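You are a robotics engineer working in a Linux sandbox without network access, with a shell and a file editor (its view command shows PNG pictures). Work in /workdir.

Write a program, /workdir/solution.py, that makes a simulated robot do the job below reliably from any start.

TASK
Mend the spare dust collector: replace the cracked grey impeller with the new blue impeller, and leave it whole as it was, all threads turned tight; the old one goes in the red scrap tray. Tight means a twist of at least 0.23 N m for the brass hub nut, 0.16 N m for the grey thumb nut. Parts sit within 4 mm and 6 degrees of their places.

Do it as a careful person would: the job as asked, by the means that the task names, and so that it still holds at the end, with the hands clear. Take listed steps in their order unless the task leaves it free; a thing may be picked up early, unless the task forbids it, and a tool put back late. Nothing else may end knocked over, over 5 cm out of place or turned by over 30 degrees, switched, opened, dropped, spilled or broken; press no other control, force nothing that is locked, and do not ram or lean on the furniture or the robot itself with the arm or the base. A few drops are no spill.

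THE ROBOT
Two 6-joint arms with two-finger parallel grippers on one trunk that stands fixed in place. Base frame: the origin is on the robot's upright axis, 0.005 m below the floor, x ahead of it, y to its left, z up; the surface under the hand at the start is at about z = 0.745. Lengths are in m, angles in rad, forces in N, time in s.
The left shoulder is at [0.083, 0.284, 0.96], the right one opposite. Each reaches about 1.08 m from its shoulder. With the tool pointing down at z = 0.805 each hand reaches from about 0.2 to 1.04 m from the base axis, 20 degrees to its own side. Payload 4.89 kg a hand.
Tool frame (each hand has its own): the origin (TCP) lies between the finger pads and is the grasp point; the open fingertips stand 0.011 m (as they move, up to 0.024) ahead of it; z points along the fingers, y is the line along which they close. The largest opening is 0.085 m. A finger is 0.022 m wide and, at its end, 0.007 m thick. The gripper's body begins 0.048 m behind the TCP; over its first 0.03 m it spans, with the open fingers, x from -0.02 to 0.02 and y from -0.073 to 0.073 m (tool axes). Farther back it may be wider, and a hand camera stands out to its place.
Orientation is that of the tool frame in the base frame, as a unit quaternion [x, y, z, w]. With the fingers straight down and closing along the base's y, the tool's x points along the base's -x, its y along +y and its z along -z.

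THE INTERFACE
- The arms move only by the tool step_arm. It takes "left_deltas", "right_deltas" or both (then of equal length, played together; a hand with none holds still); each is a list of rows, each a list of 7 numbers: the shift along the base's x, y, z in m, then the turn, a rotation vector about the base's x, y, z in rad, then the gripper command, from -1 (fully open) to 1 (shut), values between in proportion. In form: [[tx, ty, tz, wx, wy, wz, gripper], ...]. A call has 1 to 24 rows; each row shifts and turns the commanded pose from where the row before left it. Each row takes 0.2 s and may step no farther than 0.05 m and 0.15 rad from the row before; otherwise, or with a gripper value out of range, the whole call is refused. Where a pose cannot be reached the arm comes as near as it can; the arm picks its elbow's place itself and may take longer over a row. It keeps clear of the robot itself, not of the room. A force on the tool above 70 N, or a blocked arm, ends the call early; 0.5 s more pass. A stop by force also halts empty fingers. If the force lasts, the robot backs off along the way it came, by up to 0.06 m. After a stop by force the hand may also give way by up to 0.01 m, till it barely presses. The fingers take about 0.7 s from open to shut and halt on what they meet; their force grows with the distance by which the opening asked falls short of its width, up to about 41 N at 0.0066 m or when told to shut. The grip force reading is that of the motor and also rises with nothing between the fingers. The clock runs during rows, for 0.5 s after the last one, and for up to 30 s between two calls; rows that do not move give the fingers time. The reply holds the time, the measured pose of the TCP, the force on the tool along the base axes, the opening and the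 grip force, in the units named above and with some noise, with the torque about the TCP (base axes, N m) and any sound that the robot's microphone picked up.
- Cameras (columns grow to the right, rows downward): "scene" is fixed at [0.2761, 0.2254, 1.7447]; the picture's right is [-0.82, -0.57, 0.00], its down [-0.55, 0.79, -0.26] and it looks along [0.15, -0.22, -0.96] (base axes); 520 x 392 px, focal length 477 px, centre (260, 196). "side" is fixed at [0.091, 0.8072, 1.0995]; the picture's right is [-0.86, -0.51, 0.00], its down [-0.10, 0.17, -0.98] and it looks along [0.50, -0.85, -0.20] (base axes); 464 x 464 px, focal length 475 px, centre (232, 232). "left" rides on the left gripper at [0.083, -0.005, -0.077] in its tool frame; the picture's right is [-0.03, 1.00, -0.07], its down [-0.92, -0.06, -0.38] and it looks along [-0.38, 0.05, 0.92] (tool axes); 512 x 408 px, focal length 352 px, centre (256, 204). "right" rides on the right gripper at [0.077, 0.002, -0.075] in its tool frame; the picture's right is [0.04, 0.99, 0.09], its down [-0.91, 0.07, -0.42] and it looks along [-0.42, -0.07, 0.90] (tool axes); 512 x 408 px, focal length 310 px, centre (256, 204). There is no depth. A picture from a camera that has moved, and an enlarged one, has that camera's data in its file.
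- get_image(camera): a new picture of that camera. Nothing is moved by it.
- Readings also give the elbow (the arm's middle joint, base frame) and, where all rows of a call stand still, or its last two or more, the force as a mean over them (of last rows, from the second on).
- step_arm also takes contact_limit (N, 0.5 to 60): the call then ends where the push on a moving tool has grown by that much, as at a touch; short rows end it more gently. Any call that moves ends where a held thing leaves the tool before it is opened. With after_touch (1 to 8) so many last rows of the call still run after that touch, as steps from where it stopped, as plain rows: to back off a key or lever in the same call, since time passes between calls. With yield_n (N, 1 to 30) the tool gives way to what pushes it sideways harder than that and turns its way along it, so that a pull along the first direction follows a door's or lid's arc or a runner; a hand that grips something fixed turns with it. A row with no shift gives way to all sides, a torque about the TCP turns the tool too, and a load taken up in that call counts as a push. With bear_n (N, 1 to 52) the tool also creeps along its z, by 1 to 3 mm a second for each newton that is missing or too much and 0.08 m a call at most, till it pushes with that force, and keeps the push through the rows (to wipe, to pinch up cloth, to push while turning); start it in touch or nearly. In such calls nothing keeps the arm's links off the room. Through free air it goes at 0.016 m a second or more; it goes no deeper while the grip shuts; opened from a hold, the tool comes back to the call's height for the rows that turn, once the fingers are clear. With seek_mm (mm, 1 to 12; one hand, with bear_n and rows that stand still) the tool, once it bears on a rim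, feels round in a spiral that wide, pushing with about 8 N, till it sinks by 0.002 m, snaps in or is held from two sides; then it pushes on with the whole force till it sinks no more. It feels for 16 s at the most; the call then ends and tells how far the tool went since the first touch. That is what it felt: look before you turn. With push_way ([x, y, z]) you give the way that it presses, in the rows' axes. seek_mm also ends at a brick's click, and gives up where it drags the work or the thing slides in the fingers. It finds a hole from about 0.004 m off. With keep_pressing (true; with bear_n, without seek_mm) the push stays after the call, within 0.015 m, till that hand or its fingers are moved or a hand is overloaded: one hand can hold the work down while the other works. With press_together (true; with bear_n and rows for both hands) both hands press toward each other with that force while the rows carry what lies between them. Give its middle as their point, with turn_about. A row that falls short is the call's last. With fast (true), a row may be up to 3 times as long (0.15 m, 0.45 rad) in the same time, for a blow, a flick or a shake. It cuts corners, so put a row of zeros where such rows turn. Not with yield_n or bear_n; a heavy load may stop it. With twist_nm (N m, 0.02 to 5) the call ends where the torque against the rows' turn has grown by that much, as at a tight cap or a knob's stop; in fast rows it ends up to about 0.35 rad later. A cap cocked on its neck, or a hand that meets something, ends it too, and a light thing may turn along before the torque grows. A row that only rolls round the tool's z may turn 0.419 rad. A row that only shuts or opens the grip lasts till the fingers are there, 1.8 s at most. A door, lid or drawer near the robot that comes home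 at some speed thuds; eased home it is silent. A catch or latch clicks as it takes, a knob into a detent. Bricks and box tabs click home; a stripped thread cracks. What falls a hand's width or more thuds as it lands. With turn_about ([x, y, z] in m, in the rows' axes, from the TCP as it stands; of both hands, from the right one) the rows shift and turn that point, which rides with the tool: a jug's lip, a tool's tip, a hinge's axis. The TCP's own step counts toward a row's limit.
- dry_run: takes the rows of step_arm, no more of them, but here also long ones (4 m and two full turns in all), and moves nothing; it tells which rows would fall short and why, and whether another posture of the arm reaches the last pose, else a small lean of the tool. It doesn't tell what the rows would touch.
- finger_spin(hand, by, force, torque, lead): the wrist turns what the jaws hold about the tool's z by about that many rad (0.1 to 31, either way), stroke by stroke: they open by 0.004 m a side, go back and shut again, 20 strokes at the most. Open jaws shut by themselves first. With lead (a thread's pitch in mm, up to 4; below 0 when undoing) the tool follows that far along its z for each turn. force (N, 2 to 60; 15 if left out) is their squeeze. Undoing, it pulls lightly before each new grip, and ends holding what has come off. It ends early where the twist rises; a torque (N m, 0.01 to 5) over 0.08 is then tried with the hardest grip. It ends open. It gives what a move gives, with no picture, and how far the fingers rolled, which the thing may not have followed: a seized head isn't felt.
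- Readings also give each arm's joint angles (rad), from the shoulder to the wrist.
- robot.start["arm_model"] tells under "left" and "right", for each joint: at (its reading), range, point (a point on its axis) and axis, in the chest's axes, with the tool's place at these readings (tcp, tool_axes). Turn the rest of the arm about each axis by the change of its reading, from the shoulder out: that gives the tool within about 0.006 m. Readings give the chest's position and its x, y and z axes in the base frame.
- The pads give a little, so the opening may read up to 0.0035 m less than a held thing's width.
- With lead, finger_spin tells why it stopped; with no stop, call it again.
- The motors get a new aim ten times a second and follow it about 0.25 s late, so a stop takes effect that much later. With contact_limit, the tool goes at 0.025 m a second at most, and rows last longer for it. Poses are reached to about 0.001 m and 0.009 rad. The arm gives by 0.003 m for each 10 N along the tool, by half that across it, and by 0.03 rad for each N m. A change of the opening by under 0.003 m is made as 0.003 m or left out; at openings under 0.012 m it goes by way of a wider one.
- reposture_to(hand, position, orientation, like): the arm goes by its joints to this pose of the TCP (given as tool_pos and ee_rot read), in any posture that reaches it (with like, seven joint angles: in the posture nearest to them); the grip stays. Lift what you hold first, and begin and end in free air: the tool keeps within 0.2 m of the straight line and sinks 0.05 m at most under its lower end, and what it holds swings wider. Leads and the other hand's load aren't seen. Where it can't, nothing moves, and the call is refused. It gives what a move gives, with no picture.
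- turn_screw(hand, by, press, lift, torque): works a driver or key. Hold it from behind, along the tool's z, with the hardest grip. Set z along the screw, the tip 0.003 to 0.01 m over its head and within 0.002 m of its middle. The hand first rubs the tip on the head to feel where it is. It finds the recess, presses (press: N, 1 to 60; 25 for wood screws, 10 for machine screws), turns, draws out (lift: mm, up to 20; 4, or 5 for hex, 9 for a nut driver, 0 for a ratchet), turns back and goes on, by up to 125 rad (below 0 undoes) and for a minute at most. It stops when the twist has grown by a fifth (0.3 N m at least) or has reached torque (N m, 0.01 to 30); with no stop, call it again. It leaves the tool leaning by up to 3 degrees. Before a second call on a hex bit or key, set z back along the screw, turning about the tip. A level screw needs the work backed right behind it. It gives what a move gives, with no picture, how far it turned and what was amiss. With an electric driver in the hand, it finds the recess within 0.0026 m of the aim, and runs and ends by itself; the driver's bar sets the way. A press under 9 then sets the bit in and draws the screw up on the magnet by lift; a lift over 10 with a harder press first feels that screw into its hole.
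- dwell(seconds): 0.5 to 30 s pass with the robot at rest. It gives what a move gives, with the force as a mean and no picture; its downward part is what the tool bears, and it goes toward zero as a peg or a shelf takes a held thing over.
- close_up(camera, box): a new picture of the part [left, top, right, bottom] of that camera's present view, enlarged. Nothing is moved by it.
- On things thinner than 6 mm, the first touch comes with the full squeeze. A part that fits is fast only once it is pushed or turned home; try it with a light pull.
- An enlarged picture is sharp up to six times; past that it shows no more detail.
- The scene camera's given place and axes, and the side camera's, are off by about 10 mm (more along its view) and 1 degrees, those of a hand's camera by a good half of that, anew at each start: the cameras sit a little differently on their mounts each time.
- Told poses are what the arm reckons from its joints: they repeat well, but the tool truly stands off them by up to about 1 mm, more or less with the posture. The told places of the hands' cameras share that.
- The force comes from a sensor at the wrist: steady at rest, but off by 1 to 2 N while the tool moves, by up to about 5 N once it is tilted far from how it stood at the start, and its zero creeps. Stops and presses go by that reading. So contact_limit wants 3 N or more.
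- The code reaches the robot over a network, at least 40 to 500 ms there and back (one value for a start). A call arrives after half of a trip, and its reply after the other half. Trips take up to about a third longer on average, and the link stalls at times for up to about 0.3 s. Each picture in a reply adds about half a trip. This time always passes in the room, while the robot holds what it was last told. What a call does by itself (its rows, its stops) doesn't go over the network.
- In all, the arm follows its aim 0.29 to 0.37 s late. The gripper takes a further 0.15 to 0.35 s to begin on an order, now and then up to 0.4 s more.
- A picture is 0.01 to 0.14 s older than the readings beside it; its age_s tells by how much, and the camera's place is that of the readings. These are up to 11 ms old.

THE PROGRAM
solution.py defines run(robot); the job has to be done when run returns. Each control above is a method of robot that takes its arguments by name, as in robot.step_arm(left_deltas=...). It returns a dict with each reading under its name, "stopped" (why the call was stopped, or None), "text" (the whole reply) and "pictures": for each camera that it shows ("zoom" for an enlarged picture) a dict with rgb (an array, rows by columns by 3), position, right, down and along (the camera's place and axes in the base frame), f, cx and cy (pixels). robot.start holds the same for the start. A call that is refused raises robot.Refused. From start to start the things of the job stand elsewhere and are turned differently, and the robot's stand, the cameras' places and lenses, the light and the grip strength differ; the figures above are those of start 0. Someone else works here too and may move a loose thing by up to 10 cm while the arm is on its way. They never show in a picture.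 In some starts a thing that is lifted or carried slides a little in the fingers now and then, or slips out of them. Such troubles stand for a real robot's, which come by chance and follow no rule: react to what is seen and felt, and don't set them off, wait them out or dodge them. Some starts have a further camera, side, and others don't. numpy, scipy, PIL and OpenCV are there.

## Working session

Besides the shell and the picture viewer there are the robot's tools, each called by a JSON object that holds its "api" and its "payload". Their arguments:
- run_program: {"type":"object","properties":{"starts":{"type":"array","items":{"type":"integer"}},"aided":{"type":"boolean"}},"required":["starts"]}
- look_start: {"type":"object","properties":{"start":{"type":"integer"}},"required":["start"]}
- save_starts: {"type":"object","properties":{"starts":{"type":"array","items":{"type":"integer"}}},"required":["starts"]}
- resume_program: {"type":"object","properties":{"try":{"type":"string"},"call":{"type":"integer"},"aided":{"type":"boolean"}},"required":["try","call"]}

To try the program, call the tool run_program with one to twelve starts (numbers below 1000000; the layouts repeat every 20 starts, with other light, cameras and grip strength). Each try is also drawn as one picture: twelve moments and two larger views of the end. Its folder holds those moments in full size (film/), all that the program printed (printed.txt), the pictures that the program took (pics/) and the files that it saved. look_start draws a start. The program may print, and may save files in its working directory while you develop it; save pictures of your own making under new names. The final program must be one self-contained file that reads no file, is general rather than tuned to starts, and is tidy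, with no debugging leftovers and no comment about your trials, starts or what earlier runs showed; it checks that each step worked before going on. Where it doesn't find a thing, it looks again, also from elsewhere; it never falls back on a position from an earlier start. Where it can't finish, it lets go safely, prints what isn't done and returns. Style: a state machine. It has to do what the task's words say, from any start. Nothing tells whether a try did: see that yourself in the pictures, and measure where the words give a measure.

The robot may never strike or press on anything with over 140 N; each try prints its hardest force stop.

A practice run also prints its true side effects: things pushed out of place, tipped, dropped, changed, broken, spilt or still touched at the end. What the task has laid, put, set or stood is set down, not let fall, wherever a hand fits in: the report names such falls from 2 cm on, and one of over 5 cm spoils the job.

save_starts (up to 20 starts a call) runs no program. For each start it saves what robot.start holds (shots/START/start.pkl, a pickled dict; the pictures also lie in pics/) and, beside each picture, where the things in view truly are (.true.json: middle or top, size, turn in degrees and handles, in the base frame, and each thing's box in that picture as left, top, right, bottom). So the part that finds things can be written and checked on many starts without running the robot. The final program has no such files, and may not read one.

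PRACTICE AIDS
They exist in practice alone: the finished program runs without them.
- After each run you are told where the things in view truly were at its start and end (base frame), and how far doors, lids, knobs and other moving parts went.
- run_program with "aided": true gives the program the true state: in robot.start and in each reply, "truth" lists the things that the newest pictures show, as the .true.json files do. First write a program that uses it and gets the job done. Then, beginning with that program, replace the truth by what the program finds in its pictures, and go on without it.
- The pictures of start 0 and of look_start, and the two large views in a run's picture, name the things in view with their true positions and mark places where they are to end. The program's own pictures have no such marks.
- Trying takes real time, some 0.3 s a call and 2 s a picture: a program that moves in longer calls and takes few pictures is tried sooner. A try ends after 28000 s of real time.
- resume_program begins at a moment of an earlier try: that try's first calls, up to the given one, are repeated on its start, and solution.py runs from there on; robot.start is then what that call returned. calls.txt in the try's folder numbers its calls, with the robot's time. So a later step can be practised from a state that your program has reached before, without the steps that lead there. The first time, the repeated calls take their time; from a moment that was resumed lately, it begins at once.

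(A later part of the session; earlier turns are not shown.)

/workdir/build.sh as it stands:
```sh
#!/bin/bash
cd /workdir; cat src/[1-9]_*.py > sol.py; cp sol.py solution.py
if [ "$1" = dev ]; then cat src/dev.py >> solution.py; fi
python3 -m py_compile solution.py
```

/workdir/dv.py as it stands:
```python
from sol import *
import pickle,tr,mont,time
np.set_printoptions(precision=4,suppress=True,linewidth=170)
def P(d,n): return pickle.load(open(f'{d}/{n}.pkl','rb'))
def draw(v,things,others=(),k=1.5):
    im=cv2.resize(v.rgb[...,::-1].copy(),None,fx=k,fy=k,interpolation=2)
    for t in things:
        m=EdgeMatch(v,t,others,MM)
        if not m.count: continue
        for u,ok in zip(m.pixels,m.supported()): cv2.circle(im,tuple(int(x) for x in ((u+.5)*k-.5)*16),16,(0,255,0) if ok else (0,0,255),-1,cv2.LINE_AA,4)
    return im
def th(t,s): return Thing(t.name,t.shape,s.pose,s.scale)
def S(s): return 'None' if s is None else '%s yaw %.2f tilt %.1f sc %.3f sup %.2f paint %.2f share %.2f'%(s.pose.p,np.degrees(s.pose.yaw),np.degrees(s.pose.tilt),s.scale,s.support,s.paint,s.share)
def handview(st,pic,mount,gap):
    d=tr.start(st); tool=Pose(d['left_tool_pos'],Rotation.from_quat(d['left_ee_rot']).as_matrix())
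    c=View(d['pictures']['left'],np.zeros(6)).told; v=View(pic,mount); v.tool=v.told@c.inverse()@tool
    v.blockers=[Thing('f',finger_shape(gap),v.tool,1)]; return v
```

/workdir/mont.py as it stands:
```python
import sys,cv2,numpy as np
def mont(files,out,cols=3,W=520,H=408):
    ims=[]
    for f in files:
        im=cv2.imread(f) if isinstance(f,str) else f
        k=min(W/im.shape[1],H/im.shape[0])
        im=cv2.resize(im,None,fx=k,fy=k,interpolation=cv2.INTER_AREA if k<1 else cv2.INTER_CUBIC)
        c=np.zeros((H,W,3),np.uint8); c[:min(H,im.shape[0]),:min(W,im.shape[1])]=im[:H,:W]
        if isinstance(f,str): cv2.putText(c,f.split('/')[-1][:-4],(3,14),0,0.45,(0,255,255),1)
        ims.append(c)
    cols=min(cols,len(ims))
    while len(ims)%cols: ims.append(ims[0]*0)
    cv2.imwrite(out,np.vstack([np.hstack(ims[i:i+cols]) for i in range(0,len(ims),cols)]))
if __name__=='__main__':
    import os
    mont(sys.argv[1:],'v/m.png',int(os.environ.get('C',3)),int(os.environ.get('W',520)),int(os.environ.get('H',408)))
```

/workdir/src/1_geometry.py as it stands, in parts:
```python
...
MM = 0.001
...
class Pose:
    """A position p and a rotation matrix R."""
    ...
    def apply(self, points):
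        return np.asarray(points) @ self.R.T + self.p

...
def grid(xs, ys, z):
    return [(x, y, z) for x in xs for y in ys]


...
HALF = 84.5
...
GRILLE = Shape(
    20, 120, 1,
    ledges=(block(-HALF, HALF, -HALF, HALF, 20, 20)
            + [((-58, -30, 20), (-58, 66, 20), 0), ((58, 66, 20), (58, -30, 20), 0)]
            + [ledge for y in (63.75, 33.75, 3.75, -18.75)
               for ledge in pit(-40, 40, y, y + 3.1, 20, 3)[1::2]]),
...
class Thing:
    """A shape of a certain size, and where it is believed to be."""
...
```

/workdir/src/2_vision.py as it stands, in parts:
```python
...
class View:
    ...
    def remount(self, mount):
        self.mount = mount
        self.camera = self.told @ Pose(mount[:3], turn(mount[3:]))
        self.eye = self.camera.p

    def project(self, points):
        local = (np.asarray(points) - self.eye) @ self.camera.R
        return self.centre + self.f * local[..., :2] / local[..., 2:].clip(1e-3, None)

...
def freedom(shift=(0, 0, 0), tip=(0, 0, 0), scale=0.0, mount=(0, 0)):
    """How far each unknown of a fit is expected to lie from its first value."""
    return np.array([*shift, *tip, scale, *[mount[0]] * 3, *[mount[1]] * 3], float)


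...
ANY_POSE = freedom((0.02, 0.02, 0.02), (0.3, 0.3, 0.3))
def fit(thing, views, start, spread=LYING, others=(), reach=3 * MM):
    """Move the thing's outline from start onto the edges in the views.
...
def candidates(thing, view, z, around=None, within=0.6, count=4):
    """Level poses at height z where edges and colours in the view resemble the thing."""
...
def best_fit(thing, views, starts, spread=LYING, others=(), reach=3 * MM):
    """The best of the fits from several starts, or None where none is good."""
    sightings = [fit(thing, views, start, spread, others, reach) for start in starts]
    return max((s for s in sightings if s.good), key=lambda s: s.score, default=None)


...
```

View /workdir/start0/pics/000_scene.png

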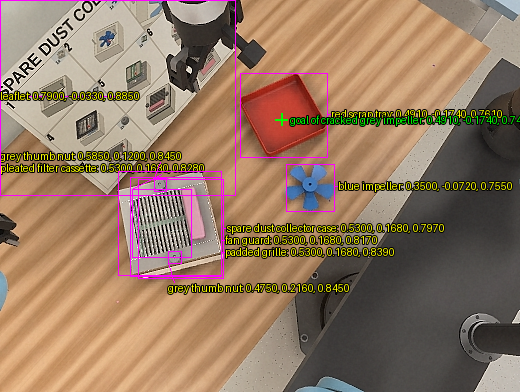

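```bash
cd /workdir; C=4 W=400 H=318 python3 mont.py runs/009_start20/{cal0,cal1,cal2,cal3,cal4,cal5,nutpark0,pad2,grillepark,filter,filterg1,guard,guardg1,open,guardpark,scene0}.png; cat runs/009_start20/solution.py | sed -n '/^def run/,$p'
```

```text
def run(robot):
    sys.stdout=open('log.txt','w',buffering=1)
    a=A(robot,'left'); r=A(robot,'right')
    c=T(robot.start,'case')[0]; C=np.array(c['centre']); yaw=np.radians(c['yaw']); z0=c['foot_top_z'][0]; s=c['size'][0]/0.169; C[2]=z0
    ex=np.array([np.cos(yaw),np.sin(yaw),0]); ey=np.array([-np.sin(yaw),np.cos(yaw),0]); ez=np.array([0,0,1.])
    lay={-41:0,-94:1,-45:4,-125:7,-90:12,-108:14,-82:16}[int(c['yaw'])]
    r.move(z=1.13); r.move(0.32,-0.62,1.13); a.move(z=1.13); a.move(0.3,0.72,1.13); a.show('away')
    a.pic('scene0','scene')
    Y=yaw+np.pi/2; hi=z0+0.19
    a.move(*C[:2],yaw=Y)
    for k,(dy,f,l,z) in enumerate([(0,0,0,0.33),(0,0,0.09,0.3),(0,0,-0.09,0.3),(-1.7,0,0,0.22),(1.7,0,0,0.22),(0,0,0,0.2)]):
        a.move(*(C+f*ey+l*ex)[:2],z0+z); a.roll(Y+dy-a.yaw); a.move(still=1); a.pic('cal%d'%k)
    a.grip(0.02); a.move(z=z0+0.094*s+0.034); a.move(z=z0+0.1,step=0.002,contact_limit=3); a.show('touch'); a.move(z=hi)
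    if lay==12:
        rng=np.random.default_rng(0)
        for mode in range(3):
            for i in range(10):
                g=C[:2]+rng.uniform(-.07,.07,2); a.move(*g); es=[]
                for k in range(5):
                    e=np.array([*g,hi])-a.pos(); es.append(np.round(e*1e3,1).tolist())
                    if mode==0: a.rows([[*e,0,0,0,a.g]])
                    if mode==1: a.rows([[e[0]+.003,e[1]+.003,e[2]+0.003,0,0,0,a.g],[0,0,0,0,0,0,a.g],[-.003,-.003,-.003,0,0,0,a.g]])
                    if mode==2: a.rows([[*(e*0.5),0,0,0,a.g]])
                print('pos',mode,es)
        return
    if lay in(1,14,16):
        for sg,mode in ((-1,'twist'),(1,'steps')):
            N=C+sg*0.073*s*ex
            a.grip(0.036); a.move(*N[:2],hi); a.move(z=z0+0.094*s+0.0265,still=1); settle(a,N)
            if lay==16 and sg==-1:
                a.grip(0); a.roll(1.5); a.grip(0.034)
                a.o=robot.finger_spin(hand='left',by=6,lead=1,torque=0.22); a.show('finger_spin'); T(a.pic(),'nut,case'); robot.start.update(a.o); a=A(robot,'left',0.2)
            else: curve(a,0.034,mode)
            a.move(z=hi)
        return
    pn=[C+[-0.17,0.03,0],C+[-0.17,0.1,0]]
    pg=C+[0.0,0.25,0]; pf=C+[-0.1,0.46,0]; pq=C+[0.16,0.46,0]
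    for k,sg in enumerate((-1,1)):
        N=C+sg*0.073*s*ex
        a.grip(0.036); a.move(*N[:2],hi); a.move(z=z0+0.094*s+0.0255,still=1); settle(a,N)
        unscrew(a,0.032)
        a.move(z=hi); a.roll(-a.yaw); put(a,pn[k],z0+0.026,0.036); a.move(z=z0+0.07,still=1); a.pic('nutpark%d'%k); a.move(z=hi)
    P=C-0.0503*s*ey; YG=Y-np.pi/2 if Y>-0.3 else Y+np.pi/2
    a.grip(0.05); a.roll(YG-a.yaw); a.move(*P[:2]); a.move(z=z0+0.094*s+0.0255,still=1); a.grip(0); a.move(still=2); a.show('pad')
    a.move(z=a.p[2]+0.04,step=0.003,contact_limit=8); a.move(still=2); a.show('lift'); T(a.pic('pad2'),'grille,case,filter,guard')
    a.move(z=hi); put(a,P-C+pg,z0+0.02*s+0.0255,0.05); a.move(z=hi); p=a.pic('grillepark');C[:2]=T(a.pic(None,'scene'),'case')[0]['centre'][:2]
    a.move(*C[:2],yaw=Y); a.pic('filter'); a.grip(0.014); a.move(z=z0+0.091*s+0.03); settle(a,C); a.move(z=z0+0.091*s+0.015,step=0.002,contact_limit=3); a.show('in filter'); a.grip(0); a.show('grip')
    a.move(z=a.p[2]+0.04,step=0.004,contact_limit=8); a.move(still=2); a.show('lift'); T(a.pic('filterg1'),'case,filter,guard')
    a.move(z=hi); put(a,pf,z0+0.032,0.014); a.move(z=z0+0.13,still=1); T(a.pic('filterpark'),'filter'); a.move(z=hi)
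    a.move(*C[:2]); a.pic('guard'); a.grip(0.018); a.move(z=z0+0.078*s+0.03); a.move(z=z0+0.065*s+0.024,step=0.002,contact_limit=3); a.show('in guard'); a.grip(0); a.show('grip')
    a.move(z=a.p[2]+0.05,step=0.004,contact_limit=8); a.move(still=2); a.show('lift'); T(a.pic('guardg1'),'case,guard,imp,hub')
    a.move(z=hi); put(a,pq,z0+0.026,0.018); a.move(z=z0+0.13,still=1); T(a.pic('guardpark'),'guard'); a.move(z=hi)
    a.grip(0.036); a.move(*C[:2]); p=a.pic('open'); n=T(p,'hub')[0]; zn=n['foot_top_z'][0]
    a.move(*n['centre'][:2])
    if a.move(z=zn+0.0265,step=0.004,contact_limit=4): return
    settle(a,n['centre'])
    curve(a,0.034,'twist' if lay==0 else 'steps'); a.move(z=hi)
```

View /workdir/v/m.png

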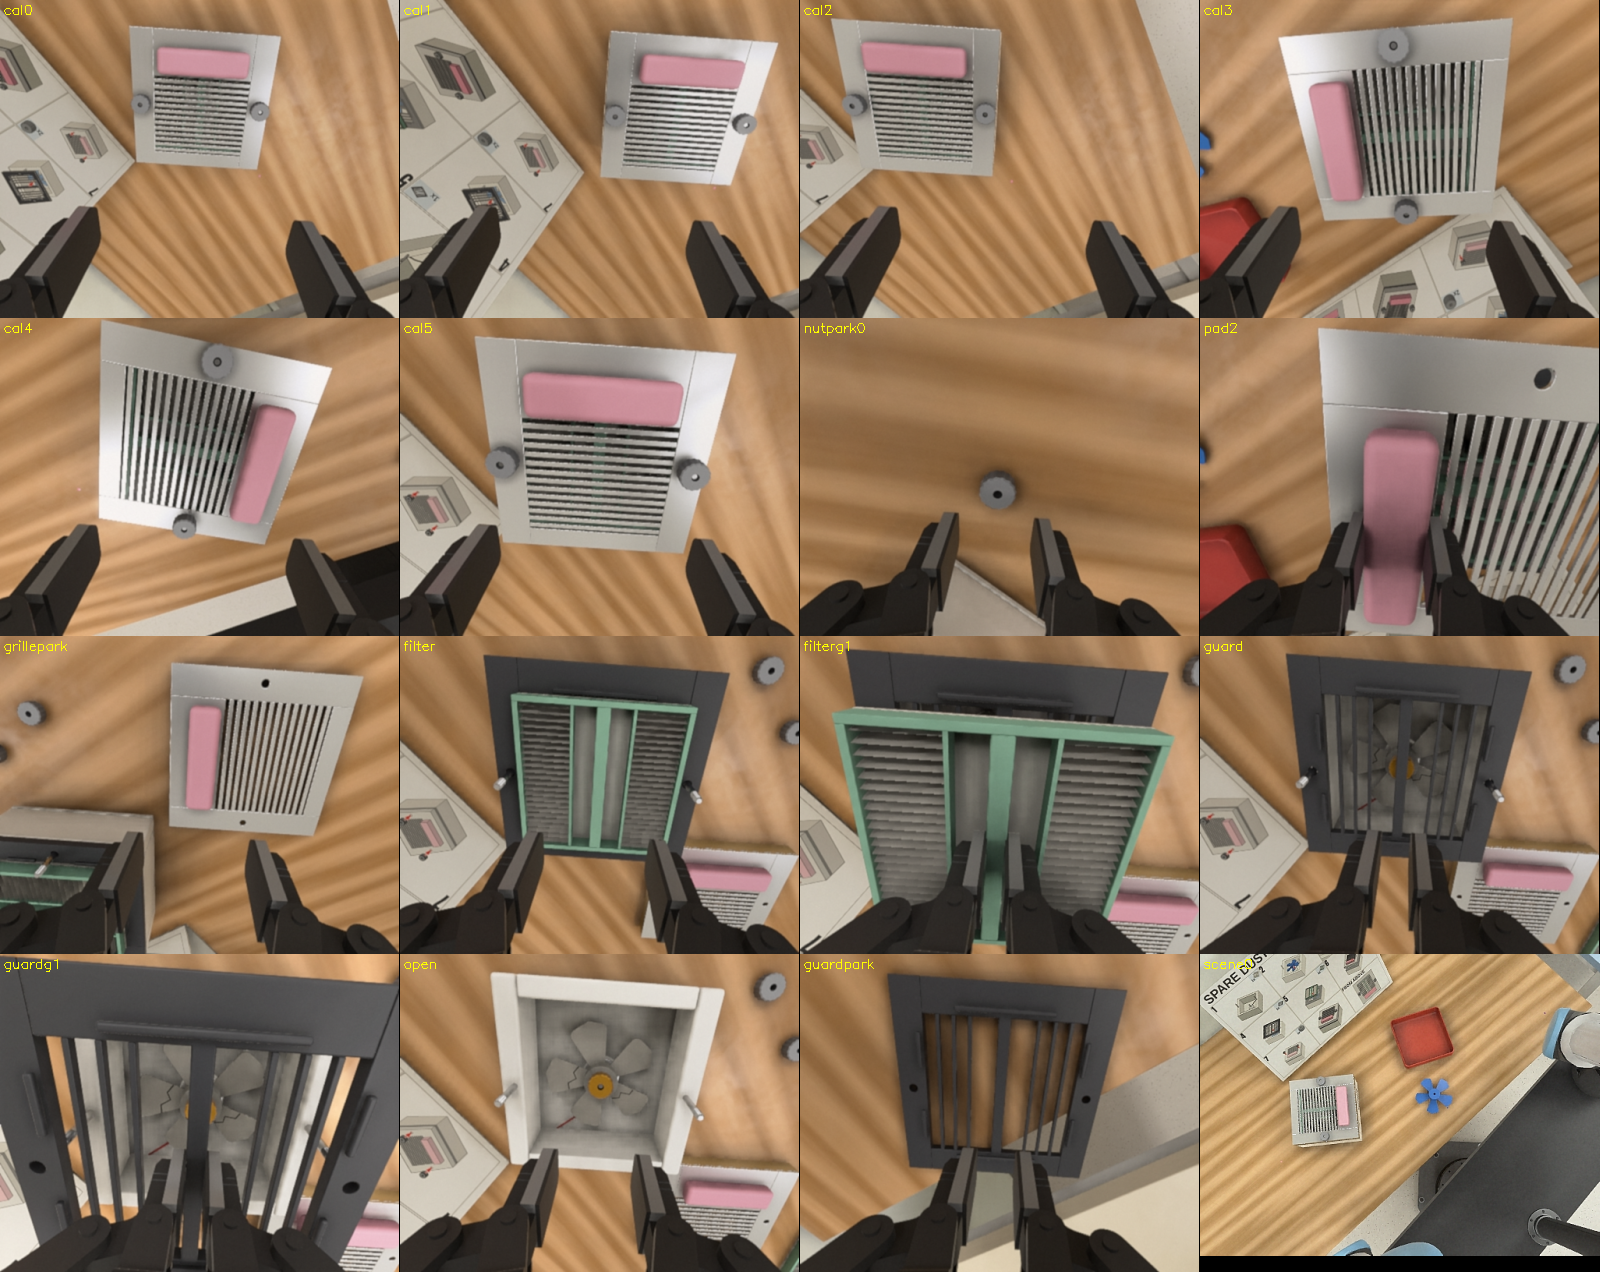

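```bash
cd /workdir; cat > t4.py <<'E'
from dv import *
import re
from scipy.optimize import least_squares
def calib(views,grille,top=None):
    corners=np.array(grid((-HALF,HALF),(-HALF,HALF),20))
    seen=[]
    for v in views:
        s=best_fit(grille,[v],candidates(grille,v,grille.pose.p[2],grille.pose.p,0.05),ANY_POSE,reach=5*MM)
        print('   ',S(s))
        if s: seen.append((v,v.project(s.pose.apply(corners*grille.mm)),s))
    def res(x):
        out=[x[:3]/0.006*0.3,x[3:6]/0.01*0.3]
        for v,u,_ in seen:
            v.remount(x[:6]); out.append((v.project(Pose(x[6:9],yaw=x[9]).apply(corners*x[10]*MM))-u).ravel())
        if top: out.append([(x[8]+0.02*x[10]-top)/0.0003])
        return np.concatenate(out)
    s=seen[0][2]
    r=least_squares(res,[0]*6+[*s.pose.p,s.pose.yaw,1.03],loss='soft_l1',x_scale=0.01); x=r.x; print('  rms',np.sqrt(np.mean(res(x)**2)),x)
    grille.scale=x[10]; return Pose(x[6:9],yaw=x[9])
out={}
for st in (20,21,27,32,36):
    d=f'runs/009_start{st}'; pics=[P(d,f'cal{k}') for k in range(6)]
    views=[handview(st,p,np.zeros(6),0.085) for p in pics]
    g=tr.one(st,'grille'); c=tr.one(st,'case')
    top=float(re.search(r'touch t \S+ \[\S+ \S+ (\S+)\]',open(d+'/log.txt').read()).group(1))-0.024
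    t=Thing('grille',GRILLE,Pose([g['centre'][0]+0.02,g['centre'][1]-0.02,0.742+0.076]))
    t0=time.time(); p=calib(views,t,top); t1=time.time()
    print(st,'truth',c['centre'],c['yaw'],c['size'][0]/0.169,g['foot_top_z'],'touch',top)
    for zz in (0,0.003):
        s=fit(t,views,p,freedom((0.003,0.003,zz),(0,0,0.02),0.02,(0.003,0.005)),reach=2*MM)
        print('  joint',S(s),s.mount*1e3,t1-t0,time.time()-t1)
        if zz==0: out[st]=(s.mount,s.scale,s.pose.p,s.pose.yaw)
    for n in pics[0]['truth']:
        if 'thumb' in n['name'] and 'centre' in n: print('  nut',n['centre'])
pickle.dump(out,open('cal.pkl','wb'))
E
./build.sh; python3 t4.py
```

```text
    [0.5378 0.1693 0.8105] yaw -41.21 tilt 0.9 sc 1.030 sup 0.92 paint 1.00 share 1.00
    [0.5361 0.1713 0.811 ] yaw -40.90 tilt 0.3 sc 1.030 sup 0.87 paint 1.00 share 1.00
    [0.538  0.1679 0.8126] yaw -41.23 tilt 1.0 sc 1.030 sup 0.82 paint 1.00 share 1.00
    [0.5315 0.1614 0.8131] yaw -41.07 tilt 0.9 sc 1.030 sup 0.93 paint 1.00 share 1.00
    [0.5281 0.1743 0.8133] yaw -41.09 tilt 0.7 sc 1.030 sup 0.96 paint 1.00 share 0.98
    [0.5367 0.1696 0.8141] yaw -41.15 tilt 0.5 sc 1.030 sup 0.84 paint 1.00 share 0.96
  rms 0.38504907640118163 [ 0.002  -0.0022 -0.002   0.0023  0.0084 -0.0033  0.5305  0.168   0.8189 -0.7107  1.0077]
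20 truth [0.53, 0.168, 0.797] -41.0 1.0 [0.819, 0.858] touch 0.8391
  joint [0.5306 0.1681 0.8189] yaw -40.72 tilt 0.0 sc 1.000 sup 0.89 paint 1.00 share 1.00 [ 2.0687 -2.0618 -0.2327  3.6355  8.4581 -3.5704] 0.9134328365325928 0.06464910507202148
  joint [0.5306 0.1681 0.8193] yaw -40.72 tilt 0.0 sc 1.000 sup 0.89 paint 1.00 share 1.00 [ 2.0596 -1.8982 -0.5646  3.6391  8.4566 -3.5717] 0.9134328365325928 0.12920379638671875
  nut [0.475, 0.216, 0.845]
  nut [0.585, 0.12, 0.845]
    [0.4426 0.1151 0.81  ] yaw -94.24 tilt 0.4 sc 1.030 sup 0.93 paint 1.00 share 1.00
    [0.4427 0.1154 0.809 ] yaw -94.19 tilt 0.1 sc 1.030 sup 0.92 paint 1.00 share 0.94
    [0.4421 0.1152 0.8104] yaw -94.31 tilt 0.6 sc 1.030 sup 0.92 paint 1.00 share 1.00
    [0.4329 0.112  0.8164] yaw -93.44 tilt 2.9 sc 1.030 sup 0.62 paint 1.00 share 0.99
    [0.4353 0.1221 0.8099] yaw -94.26 tilt 0.5 sc 1.030 sup 0.96 paint 1.00 share 1.00
    [0.4426 0.1163 0.81  ] yaw -94.26 tilt 0.4 sc 1.030 sup 0.86 paint 1.00 share 0.98
  rms 2.2167952285331927 [-0.0029 -0.0001 -0.0136  0.001   0.008   0.0004  0.4361  0.116   0.8227 -1.6421  1.0292]
21 truth [0.436, 0.116, 0.799] -94.0 1.029585798816568 [0.822, 0.862] touch 0.8432999999999999
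  joint [0.4363 0.1158 0.8227] yaw -94.10 tilt 0.0 sc 1.028 sup 0.91 paint 1.00 share 1.00 [ -3.3705   0.1537 -13.4675   1.2799   8.6028   0.609 ] 0.9548773765563965 0.06908059120178223
  joint [0.4363 0.1158 0.8228] yaw -94.10 tilt 0.0 sc 1.028 sup 0.91 paint 1.00 share 1.00 [ -3.3756   0.1824 -13.53     1.2788   8.6214   0.6146] 0.9548773765563965 0.13840150833129883
  nut [0.442, 0.191, 0.849]
  nut [0.431, 0.041, 0.849]
    [0.6127 0.1416 0.8198] yaw -125.45 tilt 0.2 sc 1.030 sup 0.61 paint 1.00 share 1.00
    [0.6086 0.1447 0.8302] yaw -125.16 tilt 2.4 sc 1.030 sup 0.77 paint 1.00 share 0.99
    [0.6115 0.1502 0.8216] yaw -125.36 tilt 9.3 sc 1.030 sup 0.65 paint 1.00 share 1.00
    None
    None
    None
  rms 3.9506315943314125 [-0.0007  0.007  -0.0152  0.0874  0.0041 -0.009   0.59    0.1629  0.8229 -2.1751  1.0609]
27 truth [0.603, 0.147, 0.799] -125.0 1.059171597633136 [0.822, 0.863] touch 0.8441
  joint [0.5897 0.1617 0.8229] yaw -124.20 tilt 0.0 sc 1.064 sup 0.45 paint 0.76 share 1.00 [  0.8625   7.8081 -17.4741  82.9967  -3.2082 -19.4757] 0.8843729496002197 0.06252813339233398
  joint [0.5897 0.1617 0.8213] yaw -124.18 tilt 0.0 sc 1.064 sup 0.46 paint 0.75 share 1.00 [  0.7133   7.0964 -16.1539  83.1004  -3.041  -19.4427] 0.8843729496002197 0.12648987770080566
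  nut [0.648, 0.21, 0.85]
  nut [0.559, 0.083, 0.85]
    [0.539  0.2136 0.8103] yaw -90.44 tilt 1.3 sc 1.030 sup 0.92 paint 1.00 share 1.00
    [0.5395 0.2163 0.8104] yaw -90.34 tilt 1.1 sc 1.030 sup 0.92 paint 1.00 share 1.00
    [0.5393 0.2112 0.8119] yaw -90.44 tilt 1.4 sc 1.030 sup 0.89 paint 1.00 share 0.93
    [0.5282 0.2217 0.8135] yaw -90.39 tilt 0.8 sc 1.030 sup 0.94 paint 1.00 share 1.00
    [0.5469 0.2282 0.8132] yaw -90.35 tilt 0.7 sc 1.030 sup 0.95 paint 1.00 share 0.99
    [0.5412 0.2143 0.814 ] yaw -90.38 tilt 1.0 sc 1.030 sup 0.85 paint 1.00 share 0.97
  rms 0.3080227194237797 [ 0.0073 -0.0059  0.0012 -0.0159  0.0077  0.0019  0.5377  0.2237  0.8178 -1.5768  1.0011]
32 truth [0.538, 0.224, 0.795] -90.0 1.0 [0.817, 0.856] touch 0.8378
  joint [0.5378 0.2236 0.8178] yaw -90.37 tilt 0.0 sc 1.001 sup 0.91 paint 1.00 share 1.00 [  7.3063  -5.9033   1.2225 -16.125    7.5036   2.2207] 0.9517688751220703 0.06801128387451172
  joint [0.5378 0.2236 0.8173] yaw -90.37 tilt 0.0 sc 1.001 sup 0.91 paint 1.00 share 1.00 [  7.2919  -6.0851   1.6765 -16.1256   7.5184   2.2272] 0.9517688751220703 0.13861632347106934
  nut [0.538, 0.297, 0.843]
  nut [0.537, 0.151, 0.843]
    [0.5437 0.0116 0.8206] yaw -82.35 tilt 0.6 sc 1.030 sup 0.91 paint 1.00 share 1.00
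    [0.544  0.0092 0.8195] yaw -82.27 tilt 0.6 sc 1.030 sup 0.91 paint 1.00 share 1.00
    [0.5435 0.0142 0.8199] yaw -82.35 tilt 0.5 sc 1.030 sup 0.87 paint 1.00 share 1.00
    [0.5387 0.0098 0.8174] yaw -82.28 tilt 0.5 sc 1.030 sup 0.95 paint 1.00 share 0.99
    [0.5414 0.0177 0.8177] yaw -82.26 tilt 0.4 sc 1.030 sup 0.96 paint 1.00 share 0.99
    [0.5442 0.012  0.8173] yaw -82.32 tilt 0.4 sc 1.030 sup 0.81 paint 1.00 share 0.94
  rms 0.33278747092353356 [ 0.0021 -0.0054 -0.0051 -0.0048  0.0017  0.0014  0.5403  0.0134  0.815  -1.4373  1.0584]
36 truth [0.542, 0.013, 0.792] -82.0 1.059171597633136 [0.815, 0.857] touch 0.8361999999999999
  joint [0.5405 0.0135 0.815 ] yaw -82.32 tilt 0.0 sc 1.059 sup 0.89 paint 1.00 share 1.00 [ 1.9566 -5.4741 -5.1919 -5.4412  2.1376  1.3482] 0.865027666091919 0.05970931053161621
  joint [0.5405 0.0135 0.8147] yaw -82.32 tilt 0.0 sc 1.059 sup 0.89 paint 1.00 share 1.00 [ 1.9558 -5.5858 -4.9    -5.4456  2.1326  1.3435] 0.865027666091919 0.11863017082214355
  nut [0.531, 0.09, 0.843]
  nut [0.552, -0.063, 0.843]
```

```bash
cd /workdir; cat > t5.py <<'E'
from dv import *
st=27
d=f'runs/009_start{st}'; pics=[P(d,f'cal{k}') for k in range(6)]
views=[handview(st,p,np.zeros(6),0.085) for p in pics]
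g=tr.one(st,'grille')
t=Thing('grille',GRILLE,Pose([g['centre'][0]+0.02,g['centre'][1]-0.02,0.742+0.076]))
ims=[]
for v in views:
    cs=candidates(t,v,t.pose.p[2],t.pose.p,0.05)
    ss=[fit(t,[v],c,ANY_POSE,reach=5*MM) for c in cs]
    for c,s in zip(cs,ss): print(c.p,np.degrees(c.yaw).round(),S(s))
    s=max(ss,key=lambda s:s.score)
    ims.append(draw(v,[th(t,s)],k=1))
    print()
cv2.imwrite('v/m.png',np.vstack([np.hstack(ims[:3]),np.hstack(ims[3:])]))
E
python3 t5.py
```

```text
[0.6119 0.1409 0.818 ] -125.0 [0.6127 0.1416 0.8198] yaw -125.45 tilt 0.2 sc 1.030 sup 0.61 paint 1.00 share 1.00
[0.5194 0.2059 0.818 ] 56.0 [0.5202 0.2048 0.816 ] yaw 55.69 tilt 11.7 sc 1.030 sup 0.54 paint 1.00 share 0.33
[0.5494 0.1859 0.818 ] -125.0 [0.5485 0.1891 0.8252] yaw -126.62 tilt 5.7 sc 1.030 sup 0.56 paint 0.00 share 0.76
[0.6519 0.1234 0.818 ] 54.0 [0.6526 0.1246 0.814 ] yaw 54.93 tilt 2.9 sc 1.030 sup 0.47 paint 0.00 share 1.00

[0.5969 0.1509 0.818 ] -125.0 [0.6034 0.1533 0.8063] yaw -125.31 tilt 2.8 sc 1.030 sup 0.67 paint 1.00 share 0.85
[0.6119 0.1434 0.818 ] -125.0 [0.6086 0.1447 0.8302] yaw -125.16 tilt 2.4 sc 1.030 sup 0.77 paint 1.00 share 0.99
[0.5194 0.2059 0.818 ] 56.0 [0.523  0.2024 0.814 ] yaw 55.85 tilt 14.4 sc 1.030 sup 0.55 paint 0.90 share 0.31
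[0.6494 0.1159 0.818 ] 56.0 [0.6534 0.1131 0.8121] yaw 55.17 tilt 5.2 sc 1.030 sup 0.46 paint 0.00 share 0.96

[0.6094 0.1509 0.818 ] -125.0 [0.6115 0.1502 0.8216] yaw -125.36 tilt 9.3 sc 1.030 sup 0.65 paint 1.00 share 1.00
[0.5244 0.2134 0.818 ] 54.0 [0.5284 0.2192 0.8283] yaw 54.38 tilt 15.8 sc 1.030 sup 0.49 paint 1.00 share 0.35
[0.5469 0.1859 0.818 ] -125.0 [0.5479 0.1872 0.8211] yaw -125.56 tilt 1.1 sc 1.030 sup 0.60 paint 0.00 share 0.77
[0.6469 0.1134 0.818 ] 54.0 [0.6489 0.1114 0.8138] yaw 53.89 tilt 2.9 sc 1.030 sup 0.49 paint 0.00 share 0.97

[0.5944 0.1359 0.818 ] -125.0 [0.5969 0.1377 0.8191] yaw -125.08 tilt 1.0 sc 1.030 sup 0.50 paint 1.00 share 0.96
[0.5169 0.2059 0.818 ] 54.0 [0.5169 0.2038 0.8195] yaw 54.98 tilt 6.1 sc 1.030 sup 0.39 paint 1.00 share 0.77
[0.5094 0.1959 0.818 ] 54.0 [0.5018 0.1953 0.8072] yaw 55.11 tilt 3.2 sc 1.030 sup 0.38 paint 1.00 share 0.78
[0.6394 0.1034 0.818 ] 54.0 [0.6401 0.1049 0.8149] yaw 55.54 tilt 4.2 sc 1.030 sup 0.45 paint 0.00 share 0.91

[0.6019 0.1609 0.818 ] -125.0 [0.6019 0.1605 0.8194] yaw -125.02 tilt 0.8 sc 1.030 sup 0.51 paint 1.00 share 0.99
[0.5094 0.2134 0.818 ] 56.0 [0.51   0.2069 0.8252] yaw 58.83 tilt 7.9 sc 1.030 sup 0.24 paint 1.00 share 0.75
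[0.6369 0.1359 0.818 ] 54.0 [0.6377 0.1374 0.8123] yaw 54.53 tilt 3.8 sc 1.030 sup 0.42 paint 0.00 share 0.98
[0.6894 0.1034 0.818 ] 56.0 [0.6912 0.1028 0.8075] yaw 56.20 tilt 6.1 sc 1.030 sup 0.48 paint 0.00 share 0.80

[0.5944 0.1534 0.818 ] -125.0 [0.5952 0.1535 0.8185] yaw -125.93 tilt 4.7 sc 1.030 sup 0.52 paint 0.50 share 0.84
[0.6744 0.1084 0.818 ] 54.0 [0.672  0.1063 0.8222] yaw 53.49 tilt 2.6 sc 1.030 sup 0.54 paint 0.00 share 0.92
[0.6569 0.1259 0.818 ] 56.0 [0.6573 0.1216 0.812 ] yaw 54.45 tilt 1.0 sc 1.030 sup 0.45 paint 0.00 share 0.96
[0.5094 0.2134 0.818 ] 54.0 [0.5115 0.2133 0.8202] yaw 54.02 tilt 2.2 sc 1.030 sup 0.64 paint 0.50 share 0.20
```

View /workdir/v/m.png

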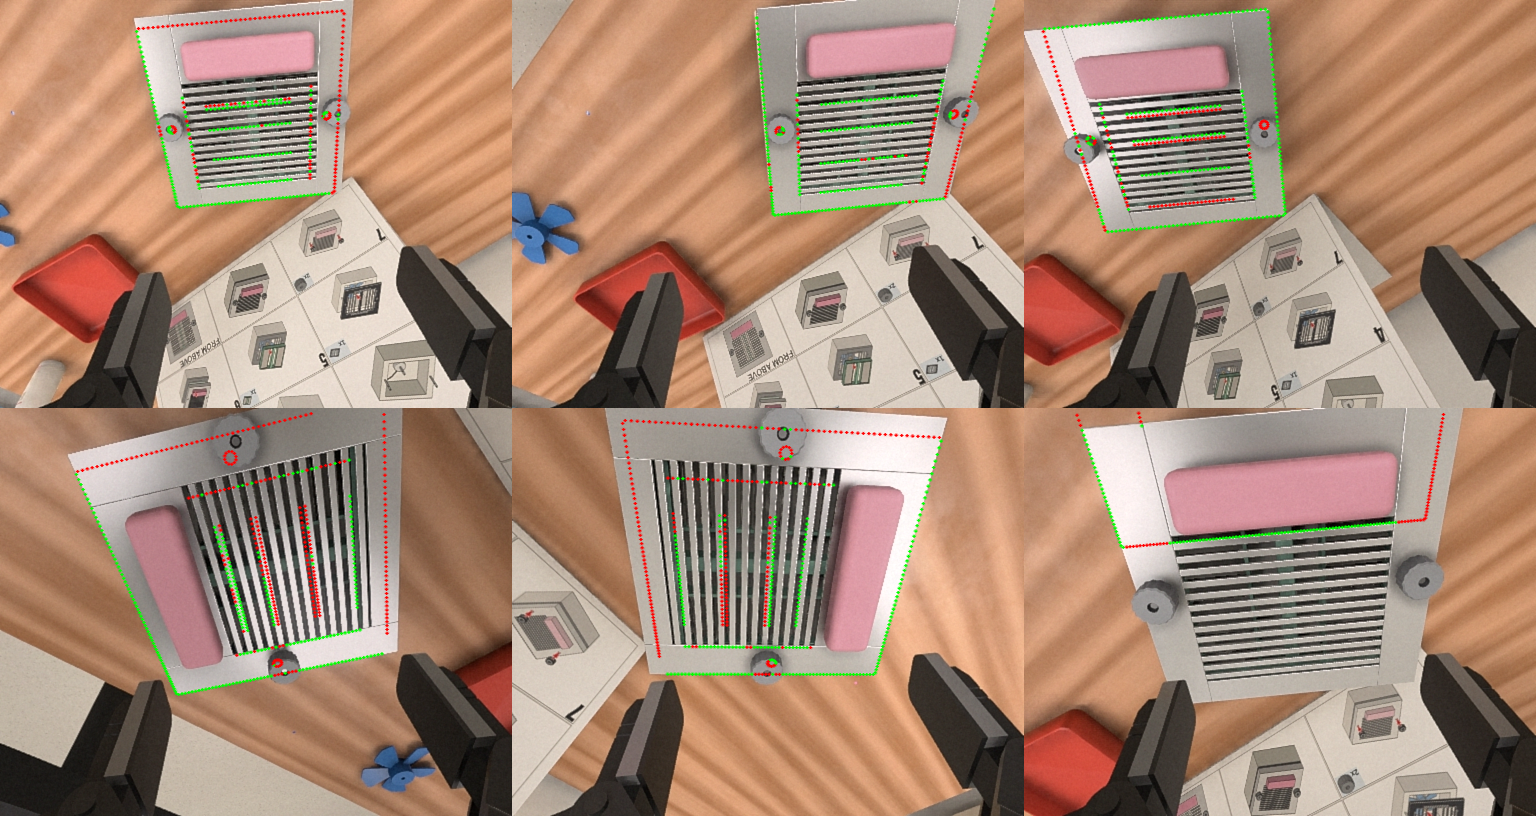

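```bash
cd /workdir; python3 - <<'E'
s=open('t4.py').read()
s=s.replace("candidates(grille,v,grille.pose.p[2],grille.pose.p,0.05)","[c for dz in np.arange(-.024,.025,.008) for c in candidates(grille,v,top-0.02+dz,grille.pose.p,0.05,1)]")
s=s.replace("for st in (20,21,27,32,36):\n    d=f'runs/009_start{st}'; pics=[P(d,f'cal{k}') for k in range(6)]","for st in (20,21,27,32,36,0,4):\n    d=f'runs/009_start{st}' if st>=20 else f'runs/008_start{st}'; pics=[P(d,f'cal{k}') for k in range(6)] if st>=20 else [P(d,f'closed{k}') for k in range(4)]")
s=s.replace("top=float(","top=c['foot_top_z'][0]+0.0942*c['size'][0]/.169 if st<20 else float(")
s=s.replace("        print('   ',S(s))\n","        print('   %.2f'%(s.score if s else 0),end='')\n")
s=s.replace("for zz in (0,0.003)","for zz in (0,)")
open('t4.py','w').write(s)
E
python3 t4.py
```

```text
   0.92   0.86   0.82   0.93   0.96   0.84  rms 0.3744997063032918 [ 0.002  -0.0022 -0.0017  0.0025  0.0086 -0.0036  0.5305  0.168   0.819  -0.7105  1.0063]
20 truth [0.53, 0.168, 0.797] -41.0 1.0 [0.819, 0.858] touch 0.8391
  joint [0.5306 0.1681 0.819 ] yaw -40.72 tilt 0.0 sc 1.000 sup 0.89 paint 1.00 share 1.00 [ 2.0671 -2.0494 -0.248   3.6417  8.4663 -3.5756] 4.2795045375823975 0.062235116958618164
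  nut [0.475, 0.216, 0.845]
  nut [0.585, 0.12, 0.845]
   0.93   0.92   0.92   0.96   0.96   0.86  rms 0.2911105410503341 [-0.0033  0.0002 -0.0136  0.0014  0.0084  0.0005  0.4363  0.1158  0.8227 -1.6423  1.0283]
21 truth [0.436, 0.116, 0.799] -94.0 1.029585798816568 [0.822, 0.862] touch 0.8432999999999999
  joint [0.4363 0.1158 0.8227] yaw -94.10 tilt 0.0 sc 1.028 sup 0.91 paint 1.00 share 1.00 [ -3.3767   0.1624 -13.4822   1.2845   8.6249   0.6104] 4.15170693397522 0.06725406646728516
  nut [0.442, 0.191, 0.849]
  nut [0.431, 0.041, 0.849]
   0.91   0.91   0.92   0.96   0.95   0.85  rms 0.30938426084550186 [-0.0039 -0.0027 -0.0024  0.0025 -0.0044  0.0001  0.6037  0.1461  0.8229 -2.1896  1.0624]
27 truth [0.603, 0.147, 0.799] -125.0 1.059171597633136 [0.822, 0.863] touch 0.8441
  joint [0.6038 0.1461 0.8229] yaw -125.44 tilt 0.0 sc 1.062 sup 0.92 paint 1.00 share 0.99 [-3.998  -2.6252 -2.162   2.6706 -3.8812 -0.4699] 4.3027520179748535 0.06395268440246582
  nut [0.648, 0.21, 0.85]
  nut [0.559, 0.083, 0.85]
   0.92   0.92   0.89   0.94   0.95   0.85  rms 0.30840762406967626 [ 0.0073 -0.0059  0.0012 -0.0159  0.0077  0.0019  0.5377  0.2237  0.8178 -1.5768  1.0011]
32 truth [0.538, 0.224, 0.795] -90.0 1.0 [0.817, 0.856] touch 0.8378
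  joint [0.5378 0.2236 0.8178] yaw -90.36 tilt 0.0 sc 1.001 sup 0.91 paint 1.00 share 1.00 [  7.3036  -5.9055   1.2218 -16.1301   7.5145   2.2189] 4.346207141876221 0.07269787788391113
  nut [0.538, 0.297, 0.843]
  nut [0.537, 0.151, 0.843]
   0.91   0.91   0.89   0.95   0.96   0.81  rms 0.33095917308064654 [ 0.0021 -0.0054 -0.0051 -0.0048  0.0017  0.0015  0.5403  0.0134  0.815  -1.4373  1.0581]
36 truth [0.542, 0.013, 0.792] -82.0 1.059171597633136 [0.815, 0.857] touch 0.8361999999999999
  joint [0.5405 0.0135 0.815 ] yaw -82.33 tilt 0.0 sc 1.059 sup 0.89 paint 1.00 share 1.00 [ 1.9579 -5.4759 -5.2072 -5.4562  2.1324  1.3537] 4.2734551429748535 0.05965161323547363
  nut [0.531, 0.09, 0.843]
  nut [0.552, -0.063, 0.843]
   0.92   0.94   0.91   0.96  rms 0.3456221446886608 [ 0.0014  0.0053 -0.009  -0.0009  0.0011 -0.0002  0.53    0.1678  0.8192 -0.708   0.9982]
0 truth [0.53, 0.168, 0.797] -41.0 1.0 [0.819, 0.858] touch 0.8392
  joint [0.5301 0.1679 0.8192] yaw -40.51 tilt 0.0 sc 0.995 sup 0.93 paint 1.00 share 1.00 [ 1.7992  4.9729 -8.1317 -2.2303 -0.3477 -1.3415] 2.8165323734283447 0.044356584548950195
  nut [0.475, 0.216, 0.845]
  nut [0.585, 0.12, 0.845]
   0.91   0.95   0.84   0.95  rms 0.3292411619288004 [ 0.0023 -0.0015 -0.0059  0.0045 -0.0039 -0.0018  0.5601  0.1114  0.8073 -0.796   1.036 ]
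4 truth [0.561, 0.111, 0.784] -45.0 1.029585798816568 [0.807, 0.847] touch 0.8279869822485206
  joint [0.5602 0.1115 0.8073] yaw -45.61 tilt 0.0 sc 1.034 sup 0.91 paint 1.00 share 1.00 [ 2.3662 -1.6244 -5.3473  3.6733 -4.3191 -1.9284] 2.9219346046447754 0.05182027816772461
  nut [0.508, 0.165, 0.834]
  nut [0.614, 0.057, 0.834]
```

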